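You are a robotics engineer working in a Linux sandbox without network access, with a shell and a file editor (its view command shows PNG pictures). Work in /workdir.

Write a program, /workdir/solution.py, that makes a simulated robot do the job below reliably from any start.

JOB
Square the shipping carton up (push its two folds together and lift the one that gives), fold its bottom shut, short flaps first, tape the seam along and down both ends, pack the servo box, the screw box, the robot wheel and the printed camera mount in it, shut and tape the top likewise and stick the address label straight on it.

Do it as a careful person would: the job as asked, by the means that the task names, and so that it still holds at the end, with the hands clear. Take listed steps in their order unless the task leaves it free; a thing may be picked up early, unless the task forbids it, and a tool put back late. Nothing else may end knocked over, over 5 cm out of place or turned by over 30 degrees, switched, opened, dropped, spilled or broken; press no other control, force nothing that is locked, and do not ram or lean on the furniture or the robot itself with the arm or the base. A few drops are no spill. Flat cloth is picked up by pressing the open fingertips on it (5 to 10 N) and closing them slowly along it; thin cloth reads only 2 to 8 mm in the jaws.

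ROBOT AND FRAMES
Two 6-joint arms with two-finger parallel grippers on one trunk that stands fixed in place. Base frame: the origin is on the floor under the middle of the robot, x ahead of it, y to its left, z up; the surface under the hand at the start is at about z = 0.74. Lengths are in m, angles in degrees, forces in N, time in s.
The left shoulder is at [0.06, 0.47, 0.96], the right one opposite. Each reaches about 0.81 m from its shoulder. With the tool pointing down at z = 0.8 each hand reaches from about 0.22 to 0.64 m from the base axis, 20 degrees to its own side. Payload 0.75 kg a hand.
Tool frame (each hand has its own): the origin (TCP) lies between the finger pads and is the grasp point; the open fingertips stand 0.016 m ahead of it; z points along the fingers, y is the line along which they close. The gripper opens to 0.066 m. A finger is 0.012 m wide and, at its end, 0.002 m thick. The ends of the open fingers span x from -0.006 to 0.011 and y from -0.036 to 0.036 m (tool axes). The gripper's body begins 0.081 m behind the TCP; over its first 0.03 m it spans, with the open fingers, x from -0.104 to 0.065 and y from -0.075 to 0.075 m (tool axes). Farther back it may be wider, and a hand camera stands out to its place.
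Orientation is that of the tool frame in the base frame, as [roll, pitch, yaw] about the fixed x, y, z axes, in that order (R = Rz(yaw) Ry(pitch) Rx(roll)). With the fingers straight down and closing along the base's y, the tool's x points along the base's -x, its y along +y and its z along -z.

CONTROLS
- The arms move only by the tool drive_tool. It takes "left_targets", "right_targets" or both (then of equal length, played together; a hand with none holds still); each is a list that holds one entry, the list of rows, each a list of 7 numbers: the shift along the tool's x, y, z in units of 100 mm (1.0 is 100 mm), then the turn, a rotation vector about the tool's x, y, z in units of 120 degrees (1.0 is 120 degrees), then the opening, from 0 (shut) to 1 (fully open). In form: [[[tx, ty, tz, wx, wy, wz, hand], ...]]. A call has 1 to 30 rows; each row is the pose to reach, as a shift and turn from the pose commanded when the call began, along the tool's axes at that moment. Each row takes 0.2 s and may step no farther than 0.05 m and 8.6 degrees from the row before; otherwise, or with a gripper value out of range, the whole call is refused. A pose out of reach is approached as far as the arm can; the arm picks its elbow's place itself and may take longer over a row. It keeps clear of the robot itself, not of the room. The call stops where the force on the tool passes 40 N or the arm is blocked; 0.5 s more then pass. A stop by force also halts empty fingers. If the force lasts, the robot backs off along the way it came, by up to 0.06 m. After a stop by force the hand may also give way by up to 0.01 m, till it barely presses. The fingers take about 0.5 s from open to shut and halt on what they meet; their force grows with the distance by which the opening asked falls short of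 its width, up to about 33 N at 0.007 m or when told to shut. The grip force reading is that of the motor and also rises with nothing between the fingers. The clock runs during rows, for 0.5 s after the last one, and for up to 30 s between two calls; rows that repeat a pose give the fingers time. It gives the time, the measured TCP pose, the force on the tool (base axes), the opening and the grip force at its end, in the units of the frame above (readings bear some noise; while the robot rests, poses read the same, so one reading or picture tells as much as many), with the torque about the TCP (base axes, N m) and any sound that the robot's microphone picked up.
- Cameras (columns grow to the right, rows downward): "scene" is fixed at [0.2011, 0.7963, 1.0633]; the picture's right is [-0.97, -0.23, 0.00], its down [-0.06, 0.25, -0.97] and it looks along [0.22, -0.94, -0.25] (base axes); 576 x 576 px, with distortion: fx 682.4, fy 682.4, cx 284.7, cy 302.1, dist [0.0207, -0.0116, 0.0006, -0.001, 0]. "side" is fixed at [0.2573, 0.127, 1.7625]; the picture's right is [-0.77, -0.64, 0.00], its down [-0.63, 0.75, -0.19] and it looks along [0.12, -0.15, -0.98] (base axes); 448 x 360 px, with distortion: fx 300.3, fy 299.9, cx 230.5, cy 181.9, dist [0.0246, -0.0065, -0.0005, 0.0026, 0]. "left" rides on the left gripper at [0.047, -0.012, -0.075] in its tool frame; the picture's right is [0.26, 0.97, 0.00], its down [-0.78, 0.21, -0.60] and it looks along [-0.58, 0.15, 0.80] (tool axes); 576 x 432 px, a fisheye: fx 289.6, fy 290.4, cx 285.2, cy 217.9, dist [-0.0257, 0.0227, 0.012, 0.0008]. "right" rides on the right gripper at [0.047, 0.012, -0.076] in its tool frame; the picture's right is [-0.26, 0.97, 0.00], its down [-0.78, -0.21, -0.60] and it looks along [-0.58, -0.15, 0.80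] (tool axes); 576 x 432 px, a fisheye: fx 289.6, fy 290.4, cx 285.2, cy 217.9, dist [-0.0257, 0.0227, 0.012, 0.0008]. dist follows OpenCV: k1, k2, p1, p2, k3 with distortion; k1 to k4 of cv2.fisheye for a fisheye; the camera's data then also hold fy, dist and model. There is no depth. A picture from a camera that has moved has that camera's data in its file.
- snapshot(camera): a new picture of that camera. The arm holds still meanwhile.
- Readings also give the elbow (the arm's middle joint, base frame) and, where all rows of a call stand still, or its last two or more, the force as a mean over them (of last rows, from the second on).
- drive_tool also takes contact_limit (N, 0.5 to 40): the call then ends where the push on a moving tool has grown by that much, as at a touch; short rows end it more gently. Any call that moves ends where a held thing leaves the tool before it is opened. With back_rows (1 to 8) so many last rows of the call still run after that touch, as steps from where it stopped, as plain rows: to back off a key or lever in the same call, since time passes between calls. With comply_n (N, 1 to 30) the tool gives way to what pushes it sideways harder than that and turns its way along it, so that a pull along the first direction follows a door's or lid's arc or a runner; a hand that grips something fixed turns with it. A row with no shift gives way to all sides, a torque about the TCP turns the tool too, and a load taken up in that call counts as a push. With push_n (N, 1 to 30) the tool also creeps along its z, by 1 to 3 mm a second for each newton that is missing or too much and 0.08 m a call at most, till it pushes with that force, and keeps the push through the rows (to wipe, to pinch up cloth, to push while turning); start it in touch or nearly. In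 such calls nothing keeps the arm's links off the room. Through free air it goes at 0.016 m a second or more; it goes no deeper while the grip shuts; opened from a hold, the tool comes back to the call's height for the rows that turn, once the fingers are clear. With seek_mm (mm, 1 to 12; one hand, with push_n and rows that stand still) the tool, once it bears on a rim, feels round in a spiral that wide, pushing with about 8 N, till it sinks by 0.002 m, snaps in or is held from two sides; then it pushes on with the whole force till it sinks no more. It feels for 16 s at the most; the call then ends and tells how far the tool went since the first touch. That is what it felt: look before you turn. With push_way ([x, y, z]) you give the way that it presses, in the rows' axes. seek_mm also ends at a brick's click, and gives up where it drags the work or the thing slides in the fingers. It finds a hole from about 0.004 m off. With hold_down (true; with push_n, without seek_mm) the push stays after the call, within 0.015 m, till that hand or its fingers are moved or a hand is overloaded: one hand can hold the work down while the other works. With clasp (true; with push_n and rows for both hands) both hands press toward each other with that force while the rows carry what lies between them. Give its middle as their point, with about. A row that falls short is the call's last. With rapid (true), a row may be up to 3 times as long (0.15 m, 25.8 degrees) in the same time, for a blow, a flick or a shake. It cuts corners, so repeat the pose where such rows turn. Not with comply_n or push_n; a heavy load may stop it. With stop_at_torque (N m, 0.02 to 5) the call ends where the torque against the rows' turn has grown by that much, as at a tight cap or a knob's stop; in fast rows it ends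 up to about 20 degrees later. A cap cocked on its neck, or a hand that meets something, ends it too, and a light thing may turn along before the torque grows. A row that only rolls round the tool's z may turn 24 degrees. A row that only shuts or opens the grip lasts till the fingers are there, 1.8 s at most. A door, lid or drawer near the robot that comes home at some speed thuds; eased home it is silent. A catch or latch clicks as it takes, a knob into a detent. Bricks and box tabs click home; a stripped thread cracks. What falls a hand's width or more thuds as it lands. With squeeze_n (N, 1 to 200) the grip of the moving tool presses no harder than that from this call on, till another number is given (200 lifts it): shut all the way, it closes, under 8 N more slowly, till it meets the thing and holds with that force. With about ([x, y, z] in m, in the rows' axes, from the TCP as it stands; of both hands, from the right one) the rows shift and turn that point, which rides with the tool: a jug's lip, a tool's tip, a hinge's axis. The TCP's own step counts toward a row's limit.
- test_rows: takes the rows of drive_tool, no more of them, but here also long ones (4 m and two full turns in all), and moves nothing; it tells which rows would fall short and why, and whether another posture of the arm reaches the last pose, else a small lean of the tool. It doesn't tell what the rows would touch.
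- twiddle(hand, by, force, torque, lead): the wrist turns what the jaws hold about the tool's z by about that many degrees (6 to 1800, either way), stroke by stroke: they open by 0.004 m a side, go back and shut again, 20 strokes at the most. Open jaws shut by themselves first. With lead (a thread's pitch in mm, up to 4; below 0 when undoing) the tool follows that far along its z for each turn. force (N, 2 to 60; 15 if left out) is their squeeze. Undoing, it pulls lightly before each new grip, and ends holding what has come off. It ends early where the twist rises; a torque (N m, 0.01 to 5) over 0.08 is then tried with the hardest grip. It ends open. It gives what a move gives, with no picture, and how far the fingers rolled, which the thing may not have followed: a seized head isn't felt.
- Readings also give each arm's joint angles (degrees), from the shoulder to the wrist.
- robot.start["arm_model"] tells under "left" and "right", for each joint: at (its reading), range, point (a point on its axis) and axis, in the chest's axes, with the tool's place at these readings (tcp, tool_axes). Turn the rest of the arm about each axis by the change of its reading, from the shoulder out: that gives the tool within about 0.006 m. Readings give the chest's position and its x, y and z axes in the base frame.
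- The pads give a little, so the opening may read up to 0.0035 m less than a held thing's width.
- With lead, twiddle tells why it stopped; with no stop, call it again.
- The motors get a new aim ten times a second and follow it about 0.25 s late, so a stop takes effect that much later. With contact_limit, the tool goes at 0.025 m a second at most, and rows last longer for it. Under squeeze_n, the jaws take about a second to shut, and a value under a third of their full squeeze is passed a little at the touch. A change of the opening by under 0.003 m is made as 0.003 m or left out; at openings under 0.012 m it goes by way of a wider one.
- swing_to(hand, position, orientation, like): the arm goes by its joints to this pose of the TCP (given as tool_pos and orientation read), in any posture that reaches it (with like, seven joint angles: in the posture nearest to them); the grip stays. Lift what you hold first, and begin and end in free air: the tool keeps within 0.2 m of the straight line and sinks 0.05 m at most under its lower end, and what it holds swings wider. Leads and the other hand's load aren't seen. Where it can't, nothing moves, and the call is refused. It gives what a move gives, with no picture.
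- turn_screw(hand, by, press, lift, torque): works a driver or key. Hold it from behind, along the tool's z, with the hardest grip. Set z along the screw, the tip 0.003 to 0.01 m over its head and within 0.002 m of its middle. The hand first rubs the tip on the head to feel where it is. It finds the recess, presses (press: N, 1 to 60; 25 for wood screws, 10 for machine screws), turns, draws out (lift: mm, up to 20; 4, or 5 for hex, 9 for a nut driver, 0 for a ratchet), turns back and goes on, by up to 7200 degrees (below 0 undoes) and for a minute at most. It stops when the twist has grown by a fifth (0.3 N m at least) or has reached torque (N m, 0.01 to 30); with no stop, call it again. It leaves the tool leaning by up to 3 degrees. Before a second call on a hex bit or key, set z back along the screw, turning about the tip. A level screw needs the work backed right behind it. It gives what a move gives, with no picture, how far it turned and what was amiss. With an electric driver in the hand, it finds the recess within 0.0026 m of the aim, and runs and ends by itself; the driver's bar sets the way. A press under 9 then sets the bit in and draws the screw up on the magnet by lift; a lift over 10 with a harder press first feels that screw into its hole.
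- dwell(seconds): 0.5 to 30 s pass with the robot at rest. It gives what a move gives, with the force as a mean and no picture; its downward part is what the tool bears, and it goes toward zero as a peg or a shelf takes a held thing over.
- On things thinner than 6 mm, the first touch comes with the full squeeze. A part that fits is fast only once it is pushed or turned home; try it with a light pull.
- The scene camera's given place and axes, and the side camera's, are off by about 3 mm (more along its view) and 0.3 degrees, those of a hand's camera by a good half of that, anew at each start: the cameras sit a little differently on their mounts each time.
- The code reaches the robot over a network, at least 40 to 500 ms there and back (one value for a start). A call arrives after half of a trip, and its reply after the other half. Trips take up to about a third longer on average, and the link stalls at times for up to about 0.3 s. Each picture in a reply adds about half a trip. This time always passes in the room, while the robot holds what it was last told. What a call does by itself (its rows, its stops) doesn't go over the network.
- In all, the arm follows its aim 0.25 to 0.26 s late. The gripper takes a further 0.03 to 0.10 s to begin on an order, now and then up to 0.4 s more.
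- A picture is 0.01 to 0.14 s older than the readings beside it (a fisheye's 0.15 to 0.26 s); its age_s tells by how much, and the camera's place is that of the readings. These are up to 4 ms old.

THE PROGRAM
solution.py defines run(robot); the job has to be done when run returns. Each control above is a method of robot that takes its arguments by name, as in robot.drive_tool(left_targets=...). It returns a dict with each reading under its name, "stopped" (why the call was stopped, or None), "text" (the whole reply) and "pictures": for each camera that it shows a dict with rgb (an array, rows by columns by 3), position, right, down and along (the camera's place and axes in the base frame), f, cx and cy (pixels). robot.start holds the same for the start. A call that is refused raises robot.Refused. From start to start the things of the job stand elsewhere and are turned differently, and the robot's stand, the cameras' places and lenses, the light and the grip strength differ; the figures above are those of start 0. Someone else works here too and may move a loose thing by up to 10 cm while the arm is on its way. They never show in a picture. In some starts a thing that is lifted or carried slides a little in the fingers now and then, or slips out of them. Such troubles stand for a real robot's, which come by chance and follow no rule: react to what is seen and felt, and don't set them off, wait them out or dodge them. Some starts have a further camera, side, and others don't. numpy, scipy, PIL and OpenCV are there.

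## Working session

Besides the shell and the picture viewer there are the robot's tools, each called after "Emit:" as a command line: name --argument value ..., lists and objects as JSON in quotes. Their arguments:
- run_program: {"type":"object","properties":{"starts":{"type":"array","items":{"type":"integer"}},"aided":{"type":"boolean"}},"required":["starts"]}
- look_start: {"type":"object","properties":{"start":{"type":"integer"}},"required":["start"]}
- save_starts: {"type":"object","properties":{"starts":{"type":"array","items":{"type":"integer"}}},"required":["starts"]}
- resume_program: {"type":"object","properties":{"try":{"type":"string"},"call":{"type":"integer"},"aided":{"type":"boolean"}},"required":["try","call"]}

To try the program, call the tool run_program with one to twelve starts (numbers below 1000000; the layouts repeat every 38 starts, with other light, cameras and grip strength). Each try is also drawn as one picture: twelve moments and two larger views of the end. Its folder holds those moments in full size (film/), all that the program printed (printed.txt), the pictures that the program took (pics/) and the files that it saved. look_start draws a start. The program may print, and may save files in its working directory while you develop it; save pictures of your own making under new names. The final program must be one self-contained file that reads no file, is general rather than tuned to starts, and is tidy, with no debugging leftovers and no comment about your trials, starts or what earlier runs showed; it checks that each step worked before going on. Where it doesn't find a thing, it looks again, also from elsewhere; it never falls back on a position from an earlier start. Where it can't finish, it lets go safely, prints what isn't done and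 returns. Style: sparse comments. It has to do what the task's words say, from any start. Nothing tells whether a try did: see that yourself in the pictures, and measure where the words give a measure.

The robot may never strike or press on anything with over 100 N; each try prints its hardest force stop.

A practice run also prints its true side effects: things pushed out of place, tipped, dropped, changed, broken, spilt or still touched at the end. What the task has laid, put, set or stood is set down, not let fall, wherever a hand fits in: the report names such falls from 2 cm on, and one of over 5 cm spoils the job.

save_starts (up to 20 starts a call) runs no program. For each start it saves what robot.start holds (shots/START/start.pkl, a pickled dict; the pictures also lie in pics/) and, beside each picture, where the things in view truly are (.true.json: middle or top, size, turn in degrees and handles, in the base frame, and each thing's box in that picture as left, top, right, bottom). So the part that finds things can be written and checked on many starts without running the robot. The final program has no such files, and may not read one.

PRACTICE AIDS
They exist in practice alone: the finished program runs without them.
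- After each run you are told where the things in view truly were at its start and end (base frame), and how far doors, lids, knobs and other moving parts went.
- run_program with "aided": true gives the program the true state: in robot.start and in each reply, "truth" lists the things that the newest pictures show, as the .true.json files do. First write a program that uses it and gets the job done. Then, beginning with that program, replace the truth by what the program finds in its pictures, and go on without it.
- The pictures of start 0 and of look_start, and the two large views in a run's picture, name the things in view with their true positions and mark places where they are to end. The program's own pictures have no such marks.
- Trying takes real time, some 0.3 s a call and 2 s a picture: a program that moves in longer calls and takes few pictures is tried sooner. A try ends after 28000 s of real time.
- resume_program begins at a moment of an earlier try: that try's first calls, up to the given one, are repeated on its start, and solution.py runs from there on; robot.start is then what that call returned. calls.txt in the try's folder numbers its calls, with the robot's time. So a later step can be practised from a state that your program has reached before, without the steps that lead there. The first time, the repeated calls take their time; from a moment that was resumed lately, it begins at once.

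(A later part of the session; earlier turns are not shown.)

```bash
cd /workdir && cat src/job4.py src/job5.py src/job6.py src/dbg.py src/main_dev.py
```

```text
    def rim(self):
        """The middle of the carton's upper end, the way along its seam and the way across."""
        x, y, yaw = self.box[:3]
        return vec(x, y, TABLE + self.depth + TALL / 2), heading(yaw), heading(yaw + 90)

    def follow(self, paths, step):
        for k in range(len(paths[self.left])):
            self.bot.move({arm: path[k:k + 1] for arm, path in paths.items()}, step=step, insist=1)
            for arm in self.arms:
                arm.correct(0.5)

    def fold_short(self):
        """Both hands push the short flaps in against each other, off the middle by as much as squares the carton."""
        def at(arm, inward, height, dip, gap=0.03, force=0.0):
            way, aside = u * arm.side, np.clip((90 - self.box[3]) * 0.002, -0.024, 0.024) * arm.side
            spot = top - (LONG / 2 - inward + abs(aside * cos(self.box[3]))) * way + height * Z - (0.01 + aside) * w
            return (*by_pad(spot, bearing(way), dip, gap), force * unit(height * way - inward * Z))

        top, u, w = self.rim()
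        arc = ((-0.03, 0.056, 68), (-0.006, 0.056, 68), (0.004, 0.055, 68, 0.03, 1), (0.013, 0.053, 68, 0.03, 2), (0.022, 0.049, 68, 0.03, 3),
               (0.032, 0.041, 66, 0.03, 3), (0.041, 0.027, 58, 0.024, 4), (0.045, 0.01, 50, 0.015, 4), (0.043, -0.01, 45, 0.015, 4),
               (0.038, -0.024, 45, 0.015, 4))
        paths = {arm: [at(arm, *point) for point in arc] for arm in self.arms}
        self.bot.travel({arm: [at(arm, -0.035, 0.1, 60)] + path for arm, path in paths.items()}, self.height, 0.03)
        self.follow(paths, 0.012)
        self.bot.wait(3)
        self.bot.move({arm: [at(arm, 0.03, 0.03, 48, 0.015), at(arm, -0.01, 0.1, 55, 0.015)] for arm in self.arms}, step=0.025, insist=1)

    def crease(self, end, gap):
        """Pinches a short flap against its wall, so that it stays level."""
        def at(opening, height=-0.024):
            return (*by_tip(top + end * u * (0.108 - min(opening, 0.03) / 2) + height * Z, pointing(self.box[2] + 90, 90)), opening)

        arm, (top, u, w) = self.right, self.rim()
        self.bot.travel({arm: [at(OPEN, 0.1), at(OPEN)]}, self.height, OPEN)
        self.bot.move({arm: [at(OPEN, 0.035)]})
        self.bot.settle(arm, within=0.003, tries=1)
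        self.bot.move({arm: [(*at(OPEN), -3 * Z)]}, step=0.015)
        self.bot.move({arm: [at(opening) for opening in (0.045, 0.045, 0.03, 0.03, 0.02, 0.02, gap, gap)]}, insist=4)
        self.bot.wait(3)
        self.bot.move({arm: [(*at(0.03), FREE), at(OPEN), at(OPEN), at(OPEN, 0.03), at(OPEN, 0.1)]}, step=0.03, insist=4)

    def fold_long(self):
        """The left hand folds the near flap and the right hand the far one, each with its inner finger."""
        def at(arm, inward, height, force=0.0):
            way = w * arm.side
            tip = top - (0.113 - inward) * way + (height + 0.004) * Z + np.interp(inward, (0.005, 0.025), (0.02, 0.004)) * u * arm.side
            return (*by_tip(tip, pointing(bearing(u * arm.side), 50 - 5 * arm.side)), OPEN, force * unit(height * way - inward * Z))

        top, u, w = self.rim()
        arc = ((5, 0.052, 0.15), (18, 0.052, 0.22), (30, 0.05, 0.33), (42, 0.048, 0.42), (55, 0.045, 0.44), (68, 0.042, 0.38),
               (82, 0.04, 0.4), (92, 0.04, 0.5))
        paths = {arm: [at(arm, r * sin(a), r * cos(a), torque / r) for a, r, torque in arc] for arm in self.arms}
        out = {arm: min(-0.02, -0.015 + 0.055 * sin(flap)) for arm, flap in zip(self.arms, self.box[4::2])}
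        self.bot.travel({arm: [at(arm, out[arm], 0.11)] + path for arm, path in paths.items()}, self.height, OPEN)
        self.bot.move({arm: [at(arm, out[arm], 0.05)] for arm in self.arms}, step=0.03)
        self.bot.settle(*self.arms, within=0.003, tries=1)
        self.follow(paths, 0.015)
        self.bot.wait(6)
        self.bot.move({arm: [at(arm, 0.04, 0.03), at(arm, 0.025, 0.06), at(arm, 0, 0.11)] for arm in self.arms}, step=0.02, insist=1)

    def fold(self):
        """Folds the upper end shut, short flaps first."""
        for gap in (0.012, 0.012, 0.009, 0.009):
            if min(self.box[5::2]) > 84:
                break
            if min(self.box[5::2]) < 55:
                self.fold_short()
                self.see_box(np.r_[self.box[:3], 90, 0, 76, 0, 76], self.box)
            self.rest(self.left)
            for end, flap in zip((1, -1), self.box[5::2]):
                if 55 < flap < 86:
                    self.crease(end, gap)
            self.see_box(np.r_[self.box[:3], 90, 0, 89, 0, 89], self.box)
        else:
            raise Failed('the short flaps do not stay down')
        for _ in range(3):
            self.fold_long()
            self.see_box(np.r_[self.box[:4], 53, 89, 53, 89], self.box)
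            if min(self.box[4::2]) > 38:
                return
        raise Failed('the long flaps do not stay folded')

    def straddle(self, height=0.0, push=FREE):
        """The open left hand with a finger on each long flap."""
        top, u, w = self.rim()
        return (*by_tip(top - 0.062 * u + (height + 0.008) * Z, pointing(self.box[2], 50)), OPEN, push)

    def hold_shut(self):
        arm = self.left
        self.bot.travel({arm: [self.straddle(0.08), self.straddle()]}, self.height, OPEN)
        self.bot.move({arm: [self.straddle(0.055)]})
        self.bot.settle(arm)
        self.bot.move({arm: [self.straddle(0.03, -4 * Z), self.straddle(0.01, -12 * Z), self.straddle(0, -16 * Z)]}, step=0.01, insist=2)

    def gun_arc(self, rises):
        """The right hand on the handle while the gun leans by so many degrees on its nose."""
        a = heading(self.gun[2])
        p = vec(*self.gun[:2], GUN_Z) + turn(Z, self.gun[2]) @ GUN_GRIP
        return [(p + 0.23 * ((1 - cos(rise)) * a / 2 + sin(rise) * Z), pointing(self.gun[2], 75)) for rise in rises]

    def take_gun(self):
        """Lifts the gun by the end of its handle and lets it swing into line with the hand."""
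        arm = self.right
        for _ in range(4):
            (pose,) = self.gun_arc([0])
            self.bot.travel({arm: [moved(hover(pose, 0.16), 0.04 * heading(self.gun[2])), pose]}, self.height, OPEN)
            before, found = self.gun, find_gun([self.bot.look(arm)], around(self.gun, 0.14))
            if found is None:
                found = find_gun(sum(self.views(FARTHER[:1] + SURVEY[:1]).values(), []))
            self.gun = before if found is None else found
            if found is None or norm((found - before) * (1, 1, 0.002)) > 0.04:
                continue
            pose, *arc = self.gun_arc((0, 15, 30, 45, 60, 75))
            self.bot.move({arm: [(*hover(pose, 0.05), 0.05)]})
            self.bot.settle(arm)
            self.bot.move({arm: [pose]}, step=0.02)
            self.bot.settle(arm, tries=1)
            self.bot.grip(arm, 0, squeeze_n=200)
            if 0.012 < arm.gap < 0.028:
                hanging = arc[-1][0] + 0.04 * Z, pointing(self.gun[2], 90)
                self.bot.move({arm: [(*point, None, 2 * Z) for point in arc] + [moved(arc[-1], 0.04 * Z), hanging]}, step=0.025, insist=1)
                for squeeze in (20, 12, 8):
                    self.bot.grip(arm, 0, squeeze_n=squeeze)
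                self.bot.grip(arm, 0, squeeze_n=200)
                if arm.gap > 0.012:
                    arm.nose, arm.weight = ROLLER_IN_HAND, 3.0
                    return self.bot.move({arm: [(None, None, None, FREE)]})
            self.release(arm, arm.goal, OPEN)
        raise Failed('the tape gun could not be taken')

    def lay_gun(self):
        arm = self.right
        arc = self.gun_arc((80, 68, 56, 44, 32, 20, 10, 4, 0))
        self.bot.travel({arm: [moved(arc[0], 0.03 * Z)] + arc}, 1.06)
        arm.nose, arm.weight = FREE, 0
        self.bot.move({arm: arc}, step=0.02, insist=1)
        self.release(arm, arc[-1], 0.05)

    def rolling(self, along, height, lean, play, push=FREE):
        """The right hand with the gun's roller at a place by the seam and its handle leaning over the way ahead."""
        top, u, w = self.rim()
        origin, axes = in_hand(*self.held[:3], self.held[3] + play)
        R = frame(slant(-u, lean), x=-w) @ HANGING @ axes.T
        return top + along * u + (height + 0.003) * Z - R @ (origin + axes @ ROLLER), R, 0, push

    def tape(self):
        """Tapes from the middle of the seam to its right end and down the wall, and cuts."""
        def roll(*where, step=0.012):
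            self.bot.move({self.left: [self.straddle(0, hold)], arm: [self.rolling(*where)]}, step=step, insist=1)
            return self.bot.heard

        arm, (top, u, w), hold = self.right, self.rim(), -16 * Z
        self.held = vec(0, 0, 0, 4)
        self.bot.travel({arm: [self.rolling(0.03, 0.08, 55, 0), self.rolling(0, 0, 45, -13), self.rolling(0.122, -0.06, 4, 0)]}, 1.15)
        self.see_gun()
        roll(-0.024, 0.035, 55, 0, step=0.03)
        self.bot.settle(arm)
        self.see_gun()
        roll(-0.024, 0.025, 55, 0)
        self.bot.settle(arm)
        roll(-0.024, 0.012, 55, 0)
        roll(-0.024, 0.012, 45, -13, -4 * Z)
        for along, lean in ((-0.008, 45), (0.01, 45), (0.03, 45), (0.05, 42), (0.07, 34), (0.088, 22), (0.1, 10)):
            roll(along, 0.012, lean, -13, -4 * Z)
        hold = hold + 4 * u
        roll(0.106, 0.012, 5, 0)
        roll(0.117, 0.008, 4, 0, -2 * u)
        wall = 0.118
        for height in (-0.004, -0.014, -0.028, -0.042, -0.056, -0.066):
            roll(wall, height, 3, 0, -6.5 * u)
            wall = np.clip(wall - arm.short @ u, 0.106, 0.126)
        roll(0.135, -0.055, 4, 0)
        roll(0.14, -0.042, 52, 0, step=0.03)
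        self.bot.settle(arm)
        for out, force in ((0.01, 0), (0.004, 3), (0.002, 5), (0, 6), (-0.002, 7), (-0.004, 8), (-0.006, 9)):
            if 'snap' in roll(wall + out, -0.042, 53, 0, -force * u):
                break
        roll(0.17, -0.03, 54, 0, step=0.02)
        self.bot.move({self.left: [self.straddle(), self.straddle(0.08)]}, step=0.02, insist=1)

    def couple(self, by, shift):
        """Paths on which two fingertips, on opposite walls near opposite corners, turn the carton and shift it."""
        def path(arm, dip, follow):
            poses, home = [], 115 if arm is self.left else -100
            for out, t in [(0.02, 0)] + [(0.004, t) for t in np.linspace(0, 1, 9)] + [(0.02, 1)]:
                n = normal + by * t - 180 * (arm is self.right)
                tip = top + t * shift + (half + out) * heading(n) + lever * np.sign(by) * heading(n + 90) - 0.02 * Z
                poses.append(by_tip(tip, pointing(home + follow * (n - home) + 180, dip)))
            return poses

        top = self.rim()[0]
        k = round((128 - by / 2 - self.box[2]) / 90)
        normal, (half, lever) = self.box[2] + 90 * k, (0.0785, 0.075) if k % 2 else (0.1085, 0.052)
        shift = heading(normal + by / 2) * (heading(normal + by / 2) @ shift)
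        return {arm: max((path(arm, dip, follow) for dip in dips for follow in (0.5, 0.7, 0.35)),
                         key=lambda poses: self.grade(arm, poses, 0, self.fixtures()))
                for arm, dips in ((self.left, (52, 60, 44)), (self.right, (64, 72, 56)))}, shift

    def turn_box(self, half_turns=0):
        """Turns the standing carton to the site's direction and brings it back there."""
        goal = self.site[2] - 180 * half_turns
        for _ in range(7):
            by, shift = goal - self.box[2], flat(self.site - self.box[:3])
            if abs(by) < 10 and norm(shift) < 0.03:
                self.box[2] += 180 * half_turns
                return
            by = math.copysign(np.clip(abs(by) / math.ceil(abs(by) / 92 + 1e-6), 4, 92), by)
            paths, shift = self.couple(by, shift)
            self.bot.travel({arm: [moved(path[0], 0.035 * Z)] + path for arm, path in paths.items()}, self.height, 0)
            self.bot.move({arm: path[:1] for arm, path in paths.items()})
            self.bot.settle(*self.arms, within=0.004, tries=1)
            self.bot.move({arm: path + [moved(path[-1], 0.05 * Z)] for arm, path in paths.items()}, step=0.014, insist=1)
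            guess = self.box + np.r_[shift[:2], by, np.zeros(5)]
            self.see_box(guess, (guess + self.box) / 2, self.box)
        raise Failed('the carton could not be turned')

    def tip_over(self):
        """Clasps the end walls by their upper near corners and lays the carton on its far wall, the open end towards the robot."""
        def at(arm, spot, force, out=0.0):
            way = u * arm.side
            return (*by_pad(spot - (0.108 + out) * way, bearing(way), 55, OPEN), force * way)

        top, u, w = self.rim()
        corner = top - 0.06 * w - 0.016 * Z
        edge = flat(top) + (self.front + 0.025 + 0.105 * abs(u[0]) - top[0]) / w[0] * w + TABLE * Z
        reach = math.hypot(0.138, corner[2] - TABLE)
        arc = [edge + reach * (sin(a) * w + cos(a) * Z) for a in (6, 16, 26, 36, 44, 50)]
        spots = [corner, corner + 0.02 * Z, edge + (reach + 0.004) * Z] + arc
        self.bot.travel({arm: [at(arm, corner + 0.04 * Z, 0, 0.02)] + [at(arm, spot, 0) for spot in spots] for arm in self.arms}, self.height, OPEN)
        self.bot.move({arm: [at(arm, corner, 0, 0.015)] for arm in self.arms})
        self.bot.settle(*self.arms)
        self.bot.move({arm: [at(arm, corner, 0), at(arm, corner, 3), at(arm, corner, 6)] for arm in self.arms}, step=0.008)
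        for spot in spots[1:]:
            self.bot.move({arm: [at(arm, spot, 6)] for arm in self.arms}, step=0.01, insist=1)
        self.bot.move({arm: [at(arm, arc[-1], 0), at(arm, arc[-1], 0, 0.02), at(arm, arc[-1] + 0.06 * Z, 0, 0.025)] for arm in self.arms}, step=0.015)
        self.height = 0.97
        self.tube = self.see_tube(np.r_[(edge + ON_FLAPS * w)[:2], self.box[2]], (90,), 90)

    def stowing(self, name):
        """The right hand with an item at its place in the carton, leaning so that it keeps off the flaps."""
        (top, u, w), (along, across) = self.rim(), SLOTS[name]
        R = turn(w, -230 * along) @ turn(u, -6 * np.sign(across)) @ pointing(self.box[2] + 90 + 180 * (across > 0), 90)
        return flat(top) + along * u + across * w + (TABLE + 0.031) * Z, R

    def upright_grip(self, name, place):
        """The grade of the right hand's best grip from straight above, across the item's narrow side, and that grip."""
        solids = self.obstacles(name)
        grips = [grasp for grasp in grasps(name) if grasp[1] == 90 and (grasp[0] % 180 == 0 or name in ROUND_ABOUT)]
        return max((self.grade(self.right, [holding(place, grasp), hover(holding(place, grasp))], min(grasp[2] + 0.02, OPEN), solids), grasp)
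                   for grasp in grips)

    def convey(self, name):
        """Brings an item within the right hand's reach."""
        spots = [np.r_[self.dock + (dx, dy), yaw] for dy in (0, -0.015, 0.015) for dx in (0, 0.03, 0.06) for yaw in range(0, 360, 30)]
        grades = [self.upright_grip(name, spot)[0] for spot in spots]
        spots = [spot for spot, grade in zip(spots, grades) if grade > max(0.6 * max(grades), 0)]
        grade, grasp, target, arm = max(((*self.plan_shift(arm, name, spots), arm) for arm in self.arms), key=lambda plan: plan[0])
        if grade <= 0:
            raise Failed('the %s is out of reach' % name)
        self.shift(arm, name, grasp, target)
        self.rest(arm)

    def stow(self, name):
        """Puts an item into the carton; False if it has to be tried again."""
        arm, (grade, grasp) = self.right, self.upright_grip(name, self.items[name])
        if grade < 0.3:
            self.convey(name)
            grade, grasp = self.upright_grip(name, self.items[name])
        if grade <= 0 or not self.pick(arm, name, grasp):
            return False
        pose = self.stowing(name)
        if self.bot.travel({arm: [moved(pose, 0.2 * Z), pose]}, self.height) and arm.gap > grasp[2] - 0.008:
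            self.bot.settle(arm, within=0.003)
            self.bot.move({arm: [moved(pose, 0.04 * Z)]}, step=0.02, insist=1)
            self.bot.settle(arm, within=0.003, tries=1)
            self.release(arm, pose, grasp[2] + 0.011, 0.2)
        self.bot.grip(arm, OPEN, squeeze_n=200)
        self.see_box(self.box)
        if spot_item([self.bot.look(arm)], name, around(self.box, 0.09))[1] > 0.1:
            del self.items[name]
            return True
        self.search(name)
        return False

    def pack(self):
        self.rest(self.left)
        for name in ITEMS:
            for _ in range(5):
                self.body = [solid(*self.box[:3], (0.218, 0.158, 0.185))]
                if self.stow(name):
                    break
            else:
                raise Failed('the %s could not be packed' % name)


import json as _json, pickle as _pickle, os as _os, time as _time
np.set_printoptions(precision=4, suppress=True, linewidth=200)
_init, _take = Robot.__init__, Robot.take


class _Api:
    def __init__(self, robot, bot):
        self._r, self._bot = robot, bot

    def __getattr__(self, name):
        return getattr(self._r, name)

    def snapshot(self, camera):
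        reply = self._r.snapshot(camera=camera)
        _note(self._bot, reply)
        return reply


def _note(self, reply):
    self.last.update({k: v for k, v in reply.items() if k != 'pictures'})
    self.calls += 1
    with open('log.jsonl', 'a') as f:
        f.write(_json.dumps({'n': self.calls, 't': self.last['time_s'], 'heard': self.heard.strip(), 'stopped': reply.get('stopped'), 'truth': reply.get('truth'), 'pic': list(reply.get('pictures') or ()),
                             'white': {a.name: list(map(float, a.white)) for a in self.arms if a.white is not None}, 'tag': getattr(self, 'tag', ''),
                             **{a.name: {'angles': a.angles.tolist(), 'faults': a.faults.tolist(), 'aim': a.aim.tolist(), 'short': a.short.tolist(), 'gap': a.gap, 'force': a.force.tolist(), 'grip': self.last[a.name + '_gripper_force']} for a in self.arms}}) + '\n')


def _start(self, robot):
    self.last, self.calls = {k: v for k, v in robot.start.items() if k != 'pictures'}, 0
    _init(self, robot)
    self.api = _Api(robot, self)
    global BOT
    BOT = self


def _keep(self, reply):
    r = _take(self, reply)
    _note(self, reply)
    if reply.get('stopped'): say('STOP', str(reply['stopped'])[:90])
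    elif re.search('reach|short|clear', reply['text']): say('SHORT', *[l[:200] for l in reply['text'].split('\n') if re.search('reach|short|clear', l)])
    return r


Robot.__init__, Robot.take = _start, _keep


def truth(cams=()):
    for c in cams:
        BOT.api.snapshot(camera=c)
    return {t['name'].replace('shipping carton ', ''): t for t in BOT.last.get('truth') or []}


def say(*a):
    with open('say.txt', 'a') as f:
        print('%.0f #%d' % (BOT.last['time_s'], BOT.calls), *a, file=f)


def mm(v):
    return (np.asarray(v) * 1000).round().astype(int)


def mark(job, name):
    arms = {a.name: dict(vars(a)) for a in job.arms}
    own = {k: v for k, v in vars(job).items() if k not in ('bot', 'left', 'right', 'arms')}
    _pickle.dump((arms, own, BOT.calls, BOT.last), open('ck_%s.pkl' % name, 'wb'))
    say('MARK', name)


def restore(job, path):
    arms, own, BOT.calls, BOT.last = _pickle.load(open(path, 'rb'))
    for a in job.arms:
        vars(a).update(arms[a.name])
    vars(job).update(own)


def state():
    T = truth()
    c = T.get('shipping carton')
    return (c and '(%s %.0f)' % (iv(np.array(c['centre']) * 1000), c['yaw']), ' '.join('%s=%.0f' % (''.join(w[0] for w in k.split()), t['now']) for k, t in sorted(T.items()) if 'now' in t and abs(t['now']) > 1.5 and k not in ('back wall', 'right wall')))


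def hands(tag=''):
    c, parts = state()
    say(tag, *('%s %s F %s g%.0f' % (a.name[0], iv(a.short * 1000), iv(a.force), a.gap * 1000) for a in getattr(BOT, 'moved', BOT.arms)),
        *((c, parts) if (c, parts) != getattr(BOT, 'said', 0) else ()), BOT.heard.strip()[7:])
    BOT.said = c, parts


def iv(v):
    return ','.join('%d' % round(x) for x in v)


def _wrap(cls, name, after=None):
    old = getattr(cls, name)
    def new(self, *a, **k):
        r = old(self, *a, **k)
        say(name, *(after(self, r, *a) if after else ()))
        return r
    setattr(cls, name, new)


_best_fit = best_fit
def best_fit(*a, **k):
    f = _best_fit(*a, **k)
    say('fit', iv(f.x * np.r_[1000, 1000, np.ones(len(f.x) - 2)]), 'share %.2f' % f.share, *state())
    return f


_move = Robot.move
def _moved(self, ways, *a, **k):
    r = _move(self, ways, *a, **k)
    self.moved = list(ways)
    if getattr(self, 'loud', False) and not k.get('spin') == 8: hands('')
    return r
Robot.move = _moved


def stages(job, todo, ck=None):
    import traceback
    if ck: restore(job, '/workdir/runs/%s/ck_%s.pkl' % ck)
    try:
        for name, step in todo:
            step()
            mark(job, name)
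    except Exception as e:
        say('FAILED', repr(e), *traceback.format_exc().split('\n')[-8:] * (not isinstance(e, Failed)))
        print('FAILED', repr(e))


def gun_true(job):
    from scipy.optimize import least_squares
    g = truth().get('red tape gun')
    if not g: return None
    p, R = job.right.pose
    c, h = np.array(g['centre']), np.array(g['handles'][0])
    def res(x):
        o, G = in_hand(*x[:4]); G = R @ G; o = p + R @ o + R[:, 1] * x[4]
        return np.r_[(o - c) / 0.001, (o + G @ vec(-0.094, -0.018, 0) - h) / 0.001, x / vec(0.02, 0.02, 20, 20, 0.003)]
    x = least_squares(res, np.zeros(5), x_scale=[0.01, 0.01, 5, 5, 0.01]).x
    o, G = in_hand(*x[:4]); G = R @ G
    return x, c + G @ ROLLER, G


def gun_state(job):
    t = gun_true(job) if job.right.weight else None
    if t is None: return ''
    x, ro, G = t; top, u, w = job.rim(); B = np.column_stack([u, w, Z]); g = B.T @ G
    return 'held %s %s ro %s phi %.0f/%.0f' % (iv(x[[0, 1, 4]] * 1000), iv(x[2:4]), iv((ro - top - 0.003 * Z) @ B * 1000), math.degrees(math.atan2(-g[2, 0], -g[0, 0])), math.degrees(math.asin(g[2, 2])))


_hands = hands
def hands(tag=''):
    _hands(tag + ' ' + (gun_state(JOB) if 'JOB' in globals() else ''))
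_jinit = Job.__init__
def _jstart(self, robot):
    _jinit(self, robot)
    global JOB
    JOB = self
Job.__init__ = _jstart
for _n in ('fold_short', 'crease', 'fold_long', 'hold_shut', 'take_gun', 'lay_gun', 'tape', 'stand'):
    _wrap(Job, _n, lambda s, r, *a: state())
```

```bash
cd /workdir && cat src/shapes.py src/room.py && sed -n 1,200p src/see.py && grep -n "^def \|^[A-Z_, ]* = " src/kin.py src/cam.py src/scene.py && cat t3.py
```

```text
# -------------------------------------------------------------- the things

LONG, WIDE, TALL, FLAP, CARD = 0.21, 0.15, 0.101, 0.0755, 0.0035
ITEMS = {'servo box': ('blue', vec(0.068, 0.046, 0.028)), 'screw box': ('green', vec(0.056, 0.040, 0.032)),
         'robot wheel': ('orange', vec(0.053, 0.053, 0.022)), 'camera mount': ('yellow', vec(0.048, 0.036, 0.035))}
LABEL, LABEL_Z = vec(0.114, 0.076), 0.815
GUN_Z = TABLE + 0.029
ON_FLAPS, ON_BOTTOM = 0.126, 0.054
GUN_GRIP, ROLLER = vec(-0.085, -0.018, 0), vec(0.141, -0.05, 0)


def carton(origin, axes, square=90.0, near=(0, 0, 0, 0), far=(0, 0, 0, 0)):
    """Walls, then the flaps at +z (near) and at -z (far), each in the order -y, +x, +y, -x; z runs through the tube."""
    slope = heading(square)
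    corner = -(LONG * X + WIDE * slope) / 2
    walls, flaps = [], {1: [], -1: []}
    for i, (way, length) in enumerate(((X, LONG), (slope, WIDE), (-X, LONG), (-slope, WIDE))):
        out = vec(way[1], -way[0], 0)
        high = TALL / 2 - 0.004 * (i % 2)
        lap = CARD * sin(square)
        walls.append([corner + CARD * out - lap * way - high * Z, (length + 2 * lap) * way, 2 * high * Z])
        for end, angles in ((1, near), (-1, far)):
            c, s = cos(angles[i]), sin(angles[i])
            flaps[end].append([corner + CARD * 0.75 * (out * c + end * Z * s) + 0.002 * way + end * high * Z,
                               (length - 0.004) * way, FLAP * (end * Z * c - out * s)])
        corner = corner + length * way
    faces = np.array(walls + flaps[1] + flaps[-1]) @ axes.T
    faces[:, 0] += origin
    return faces


def lying(x, y, yaw, square=2.0, far=0):
    """The tube on its front wall, whose middle is at x, y."""
    u = heading(yaw)
    centre = vec(x, y, TABLE + CARD) + WIDE / 2 * (u * cos(square) + Z * sin(square))
    return 'card', carton(centre, np.column_stack([u, Z, np.cross(u, Z)]), square, far=[far] * 4)


def standing(depth, x, y, yaw, square, *flaps):
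    """The tube on end, with its middle at a depth over the table."""
    return 'card', carton(vec(x, y, TABLE + depth), turn(Z, yaw), square, flaps, [90 * (depth < ON_FLAPS)] * 4)


def item(name, x, y, yaw):
    colour, size = ITEMS[name]
    axes = turn(Z, yaw)
    if colour != 'yellow':
        return colour, block(vec(x, y, TABLE + size[2] / 2), axes, size)
    u, w = axes.T[:2] * size[:2, None]
    corner = vec(x, y, TABLE + 0.002) - (u + w) / 2
    return colour, np.array([[corner, u, w]] + [[corner + k * u + 0.2 * w, 0.6 * w, 0.03 * Z] for k in (0, 1)])


def label(x, y, yaw, z=LABEL_Z):
    u, w = turn(Z, yaw).T[:2] * LABEL[:, None]
    return 'pale', np.array([[vec(x, y, z) - (u + w) / 2, u, w]])


def handle(x, y, yaw):
    axes = turn(Z, yaw)
    return 'red', block(vec(x, y, GUN_Z) + axes @ vec(-0.0915, -0.018, 0), axes, (0.123, 0.02, 0.033))


HANGING = np.column_stack([Z, Y, -X])
ROLLER_IN_HAND = HANGING @ (ROLLER - GUN_GRIP)


def in_hand(along, across, swing, play):
    """The gun's origin and axes in those of the tool."""
    axes = turn(Y, swing) @ turn(X, play) @ HANGING
    return -axes @ (GUN_GRIP + vec(along, 0, across)), axes


# ---------------------------------------------------------------- clearance

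def solid(x, y, yaw, size, ahead=0.0, aside=0.0):
    """A cuboid that stands on the table: its centre, axes and half size."""
    axes = turn(Z, yaw)
    return vec(x, y, TABLE) + axes @ vec(ahead, aside, size[2] / 2), axes, vec(*size) / 2


def clearance(points, solids):
    return min((np.linalg.norm(np.maximum(np.abs((points - centre) @ axes) - half, 0), axis=1).min()
                for centre, axes, half in solids), default=1.0)


def hand_points(poses, opening):
    fingers = [(x, s * (opening / 2 + out), z) for s in (1, -1) for x in (-0.006, 0.008)
               for out, z in ((0.002, TIP), (0.008, -0.01), (0.016, -0.035), (0.026, -0.06))]
    rail = [(x, y, z) for x in (-0.03, 0.022) for y in (-0.075, -0.04, 0, 0.04, 0.075) for z in (-0.081, -0.105)]
    bracket = [(x, y, z) for y in (-0.021, 0.021) for x, z in ((-0.065, -0.085), (-0.104, -0.098), (-0.104, -0.135))]
    own = np.array(fingers + rail + bracket)
    return np.concatenate([pose[0] + own @ pose[1].T for pose in poses])


def footprint(x, y, yaw, length, width, ahead=0.0):
    u, w = np.meshgrid(np.linspace(-0.5, 0.5, 13) * length + ahead, np.linspace(-0.5, 0.5, 9) * width)
    return vec(x, y, TABLE + 0.005) + np.outer(u, heading(yaw)) + np.outer(w, heading(yaw + 90))


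def flat_print(place):
    return footprint(*place, 0.366, 0.252, WIDE / 2)


def by_tip(tip, R):
    return tip - TIP * R[:, 2], R


# ----------------------------------------------------------- model fitting

def block(centre, axes, size):
    """The six faces of a cuboid, each as a corner and two sides."""
    e = (axes * np.asarray(size)).T
    low = centre - e.sum(0) / 2
    return np.array([[low + k * e[i], e[i - 1], e[i - 2]] for i in range(3) for k in (0, 1)])


def hits(eye, rays, faces):
    """Distance along each ray to each face, infinite where it misses."""
    n = np.cross(faces[:, 1], faces[:, 2])
    nn = (n * n).sum(1)[:, None]
    first, second = np.cross(faces[:, 2], n) / nn, np.cross(n, faces[:, 1]) / nn
    rel = eye - faces[:, 0]
    t = -(rel * n).sum(1) / (rays @ n.T + 1e-15)
    s, r = (rel * first).sum(1) + t * (rays @ first.T), (rel * second).sum(1) + t * (rays @ second.T)
    return np.where((t > 0) & (s >= 0) & (s <= 1) & (r >= 0) & (r <= 1), t, np.inf)


class Edges:
    """Points on the visible edges of some faces, each matched to an edge in the picture."""

    def __init__(self, shot, colour, faces, reach):
        self.shot = shot
        spacing = 0.01 if colour == 'card' else 0.005
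        index, place, way = [], [], []
        for i in range(len(faces)):
            for k in (0, 1):
                n = max(1, round(norm(faces[i, 1 + k]) / spacing))
                for side in (0, 1):
                    for t in (np.arange(n) + 0.5) / n:
                        index.append(i)
                        place.append((1, t, side) if k == 0 else (1, side, t))
                        way.append(1 + k)
        self.index, self.place = np.array(index), np.array(place)
        points = self.points(faces)
        px = shot.project(points)
        along = shot.project(points + faces[self.index, way] * 1e-3) - px
        normal = np.column_stack([along[:, 1], -along[:, 0]]) / (np.linalg.norm(along, axis=1)[:, None] + 1e-12)
        depth = np.linalg.norm(points - shot.eye, axis=1)
        seen = hits(shot.eye, (points - shot.eye) / depth[:, None], faces).min(1) > depth - 0.004
        seen &= shot.inside(px) & ((points - shot.eye) @ shot.axes[:, 2] > 0.2 * depth)
        fore, aft, *close = (hits(shot.eye, shot.rays(px + k * normal), faces) for k in (3.5, -3.5, 0.7, -0.7))
        free = [np.isinf(t.min(1)) for t in (fore, aft, *close)]
        outline = (free[0] != free[1]) & np.where(free[0], free[2], free[3])
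        n = np.cross(faces[:, 1], faces[:, 2])
        n /= np.linalg.norm(n, axis=1)[:, None]
        crease = ~free[0] & ~free[1] & (np.abs((n[fore.argmin(1)] * n[aft.argmin(1)]).sum(1)) < 0.85)
        keep = seen & (outline | crease)
        normal[free[1]] *= -1
        self.index, self.place, self.found, self.normal, self.outline = (
            v[keep] for v in (self.index, self.place, px, normal, outline))
        self.sure = self.shown = np.zeros(0)
        if keep.any():
            self.search(colour, reach)

    def points(self, faces):
        return np.einsum('ij,ijk->ik', self.place, faces[self.index])

    def search(self, colour, reach):
        shot, k = self.shot, np.arange(-reach - 4, reach + 4.1)
        line = self.found[:, None] + k[None, :, None] * self.normal[:, None]
        log, own = shot.at(shot.log, line), shot.at(shot.colour(colour), line)
        blind = 1 - shot.inside(line) * (1 if colour in ('slate', 'pale') else 1 - shot.at(shot.colour('dark'), line))
        step = np.linalg.norm(log[:, 2:] - log[:, :-2], axis=2)
        before, step, after = step[:, 2:-4], step[:, 3:-3], step[:, 4:-2]
        inner, outer = np.maximum(own[:, :-8], own[:, 1:-7]), np.minimum(own[:, 8:], own[:, 7:-1])
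        hidden = np.maximum(blind[:, 8:], blind[:, :-8])
        fits = np.where(self.outline[:, None], inner * (1 - 0.8 * outer), 0.5 * inner * outer) * (1 - hidden)
        score = fits * np.tanh(step / 0.25) * (step >= before) * (step > after)
        best = (score * np.exp(-0.7 * (k[4:-4] / reach) ** 2)).argmax(1)
        pick = (np.arange(len(best)), best)
        shift = k[4:-4][best] + 0.5 * (before[pick] - after[pick]) / np.minimum(before[pick] - 2 * step[pick] + after[pick], -1e-6)
        self.found = self.found + shift[:, None] * self.normal
        self.sure, self.shown = score[pick], self.outline & (hidden[:, reach] < 0.5)

    def misses(self, faces):
        return ((self.shot.project(self.points(faces)) - self.found) * self.normal).sum(1)


class Fit:
    """Moves the numbers x of a model, which gives (colour, faces) pairs, till its edges meet those in the pictures."""

    def __init__(self, shots, model, x, sigma, reaches=(14, 9, 6, 4, 3), prior=None):
        x, sigma = np.array(x, float), np.array(sigma, float)
        prior = x if prior is None else prior
        for reach in reaches:
            edges = [(i, Edges(shot, *part, reach)) for i, part in enumerate(model(x)) for shot in shots]
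            sure = np.concatenate([e.sure for _, e in edges])

            def misses(x):
                parts = model(x)
                return np.concatenate([e.misses(parts[i][1]) for i, e in edges])
            r = misses(x)
            J = np.column_stack([misses(x + d) - r for d in np.diag(sigma) * 1e-3]) * 1e3
            step = np.zeros(len(x))
            for scale in (1, 0.6, 0.4, 0.3):
                weight = sure / (1 + ((r + J @ step) / (scale * reach)) ** 2) ** 2 / (0.5 * reach) ** 2
                H = J.T @ (J * weight[:, None]) + np.eye(len(x))
                step = -np.linalg.solve(H, J.T @ (weight * r) + (x - prior) / sigma)
            x = x + sigma * step
        met = (np.abs(misses(x)) < 2) & (sure > 0.15)
        shown = np.concatenate([e.shown for _, e in edges]) > 0
        self.x, self.spread = x, sigma * np.sqrt(np.diag(np.linalg.inv(H)))
        self.count, self.share = int(met.sum()), (met & shown).sum() / (shown.sum() + 5)


def overlay(shots, model, x, steps):
    """Moves the first numbers of a model, in ever smaller steps, to where it covers most of its colour and least else."""
    def cover(x):
        corners = np.einsum('kj,ijl->ikl', rim, model(x)[1])
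        total = 0
        for shot, worth in zip(shots, worths):
            mask = np.zeros(worth.shape, np.uint8)
            for face in (4 * shot.project(corners)).astype(np.int32):
                cv2.fillPoly(mask, [face], 1, shift=4)
            total += worth[mask > 0].sum()
        return total

    rim = np.array([(1, *k) for k in ((0, 0), (0.5, 0), (1, 0), (1, 0.5), (1, 1), (0.5, 1), (0, 1), (0, 0.5))])
    worths = [((2 * shot.colour(model(x)[0]) - 1) * (1 - (0 if shot.fingers is None else shot.fingers)))[::4, ::4] for shot in shots]
    best, moves = (cover(x), np.array(x, float)), np.eye(len(x))[:len(steps)] * np.array(steps)[:, None]
    for scale in (1, 1, 1, 1, 0.5, 0.5, 0.5, 0.25, 0.25):
        for move in moves * scale:
            best = max([best] + [(cover(best[1] + k * move), best[1] + k * move) for k in (-1, 1)], key=lambda b: b[0])
    return best[1]


def spot(shots, colour, z, patches, area, yaws, pitch=0.003):
    """The best match, seen from above, of rectangles (weight, x, y, length, width): x, y, yaw and its score."""
    n = math.ceil(max(math.hypot(abs(x) + a / 2, abs(y) + b / 2) for _, x, y, a, b in patches) / pitch)
    points = grid(*((low - n * pitch, high + n * pitch) for low, high in area), pitch, z)
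    votes = count = 0
    for shot in shots:
        px = shot.project(points)
        seen = shot.inside(px) * ramp(np.linalg.norm(points - shot.eye, axis=-1), 0.8, 0.35)
        votes, count = votes + seen * (2 * shot.at(shot.colour(colour), px) - 1), count + seen
    plan = (votes / (count + 0.3)).astype(np.float32)
    cells, best = (np.indices((2 * n + 1,) * 2) - n) * pitch, (0, 0, 0, -1)
    for yaw in yaws:
        u, w = cells[0] * cos(yaw) + cells[1] * sin(yaw), cells[1] * cos(yaw) - cells[0] * sin(yaw)
        mask = np.zeros(u.shape, np.float32)
        for weight, x, y, a, b in patches:
            mask[(np.abs(u - x) < a / 2) & (np.abs(w - y) < b / 2)] = weight
        mask = np.where(mask > 0, mask / mask[mask > 0].sum(), -mask / mask[mask < 0].sum()) / 2
        _, score, _, (j, i) = cv2.minMaxLoc(cv2.matchTemplate(plan, mask, cv2.TM_CCORR))
        best = max(best, (*points[i + n, j + n, :2], yaw, score), key=lambda b: b[3])
    return vec(*best[:3]), best[3]


def ringed(length, width, ring):
    return (-1, 0, 0, length + 2 * ring, width + 2 * ring), (1, 0, 0, length, width)
src/kin.py:8:X, Y, Z = np.eye(3)
src/kin.py:9:LEFT, RIGHT = 1, -1
src/kin.py:10:TABLE = 0.74
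src/kin.py:19:def vec(*a):
src/kin.py:23:def norm(v):
src/kin.py:27:def unit(v):
src/kin.py:31:def flat(v):
src/kin.py:35:def sin(deg):
src/kin.py:39:def cos(deg):
src/kin.py:43:def spun(rotvec):
src/kin.py:47:def turn(axis, deg):
src/kin.py:51:def heading(deg):
src/kin.py:55:def bearing(v):
src/kin.py:59:def slant(way, dip):
src/kin.py:63:def wrap(deg, period=360):
src/kin.py:67:def rotvec(R):
src/kin.py:71:def angle_between(Ra, Rb):
src/kin.py:75:def frame(z, x=None, y=None):
src/kin.py:84:def pointing(azimuth, dip, roll=0):
src/kin.py:91:UPPER, FORE, HAND, CRANK = 0.30594, 0.3, 0.2, math.atan2(0.06, 0.3)
src/kin.py:92:Q_LOW, Q_HIGH = vec(-175, -104, 14, -175, -105, -175), vec(175, 70, 163, 175, 126, 175)
src/kin.py:93:MIRROR = {LEFT: np.diag([1.0, -1.0, 1.0]), RIGHT: np.eye(3)}
src/kin.py:94:FLANGE = turn(Y, 90)
src/kin.py:97:def shoulder(side):
src/kin.py:101:def links(side, q):
src/kin.py:104:    R = spun(Z * a[0])
src/kin.py:106:    R = R @ spun(Y * (a[1] + a[2] - math.pi / 2))
src/kin.py:108:    R = R @ spun(X * a[3]) @ spun(Y * a[4]) @ spun(X * a[5]) @ FLANGE
src/kin.py:112:def forward(side, q):
src/kin.py:117:def inverse(side, p, R):
src/kin.py:119:    M = MIRROR[side]
src/kin.py:120:    R = M @ R @ M
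src/kin.py:128:    W = (spun(Z * q[0]) @ spun(Y * (q[1] + q[2] - math.pi / 2))).T @ R @ FLANGE.T
src/kin.py:134:def margin(q):
src/kin.py:138:def follow(side, q, p, R):
src/kin.py:143:def posture(side, poses):
src/kin.py:158:def torques(side, q, forces):
src/cam.py:5:def ramp(x, low, high):
src/cam.py:9:COLOURS = {
src/cam.py:103:def grid(xs, ys, pitch, z=TABLE):
src/scene.py:5:PLACE = vec(0.02, 0.02, 15)
src/scene.py:6:BENCH = (0.2, 0.7), (-0.35, 0.42)
src/scene.py:9:def around(place, reach=0.13):
src/scene.py:13:def spot_flat(shots):
src/scene.py:18:def spot_item(shots, name, area=BENCH):
src/scene.py:25:def calibrate(arms, shots):
src/scene.py:44:def find_flat(shots):
src/scene.py:49:def best_fit(shots, model, guesses, sigma, good=0.8):
src/scene.py:62:def find_item(shots, name, area=BENCH):
src/scene.py:71:def find_label(shots, area=((0.35, 0.75), (-0.3, 0.4))):
src/scene.py:79:def find_gun(shots, area=((0.3, 0.68), (-0.78, -0.2))):
src/scene.py:86:def find_rims(shots):
import os; os.environ['PARTS']='ALL'
from tools import *
import time
LAY=pickle.load(open('layouts.pkl','rb'))
def bench(i,cls=None):
    r=LAY[i]; b=(cls or Bench).__new__(cls or Bench); b.left,b.right=b.arms=fakearm(LEFT),fakearm(RIGHT)
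    b.flat=r['flat']; b.label=r['address label']; b.items={n:r[n] for n in ITEMS}
    C=b.flat[:2]+0.255*heading(b.flat[2])[:2]
    b.gun=r.get('red tape gun',vec(0.46,flat_print(b.flat)[:,1].min()-0.09,5)); b.front,b.end=r.get('rims',(0.225 if min(p[0] for p in b.items.values())<0.315 else 0.275,max(0.24,max(p[1] for p in b.items.values())+0.06)))
    return b
if __name__=='__main__':
  for i in range(38):
    b=bench(i); t=time.time(); b.choose_site()
    try: p=b.choose_flat()
    except Failed: print(i,'none',b.site); continue
    print(i,b.site[:2].round(3),b.flat.round(2),'->',p.round(2) if p is not b.flat else 'ok',b.opening(p,0.6),'%.1f'%(time.time()-t))
```

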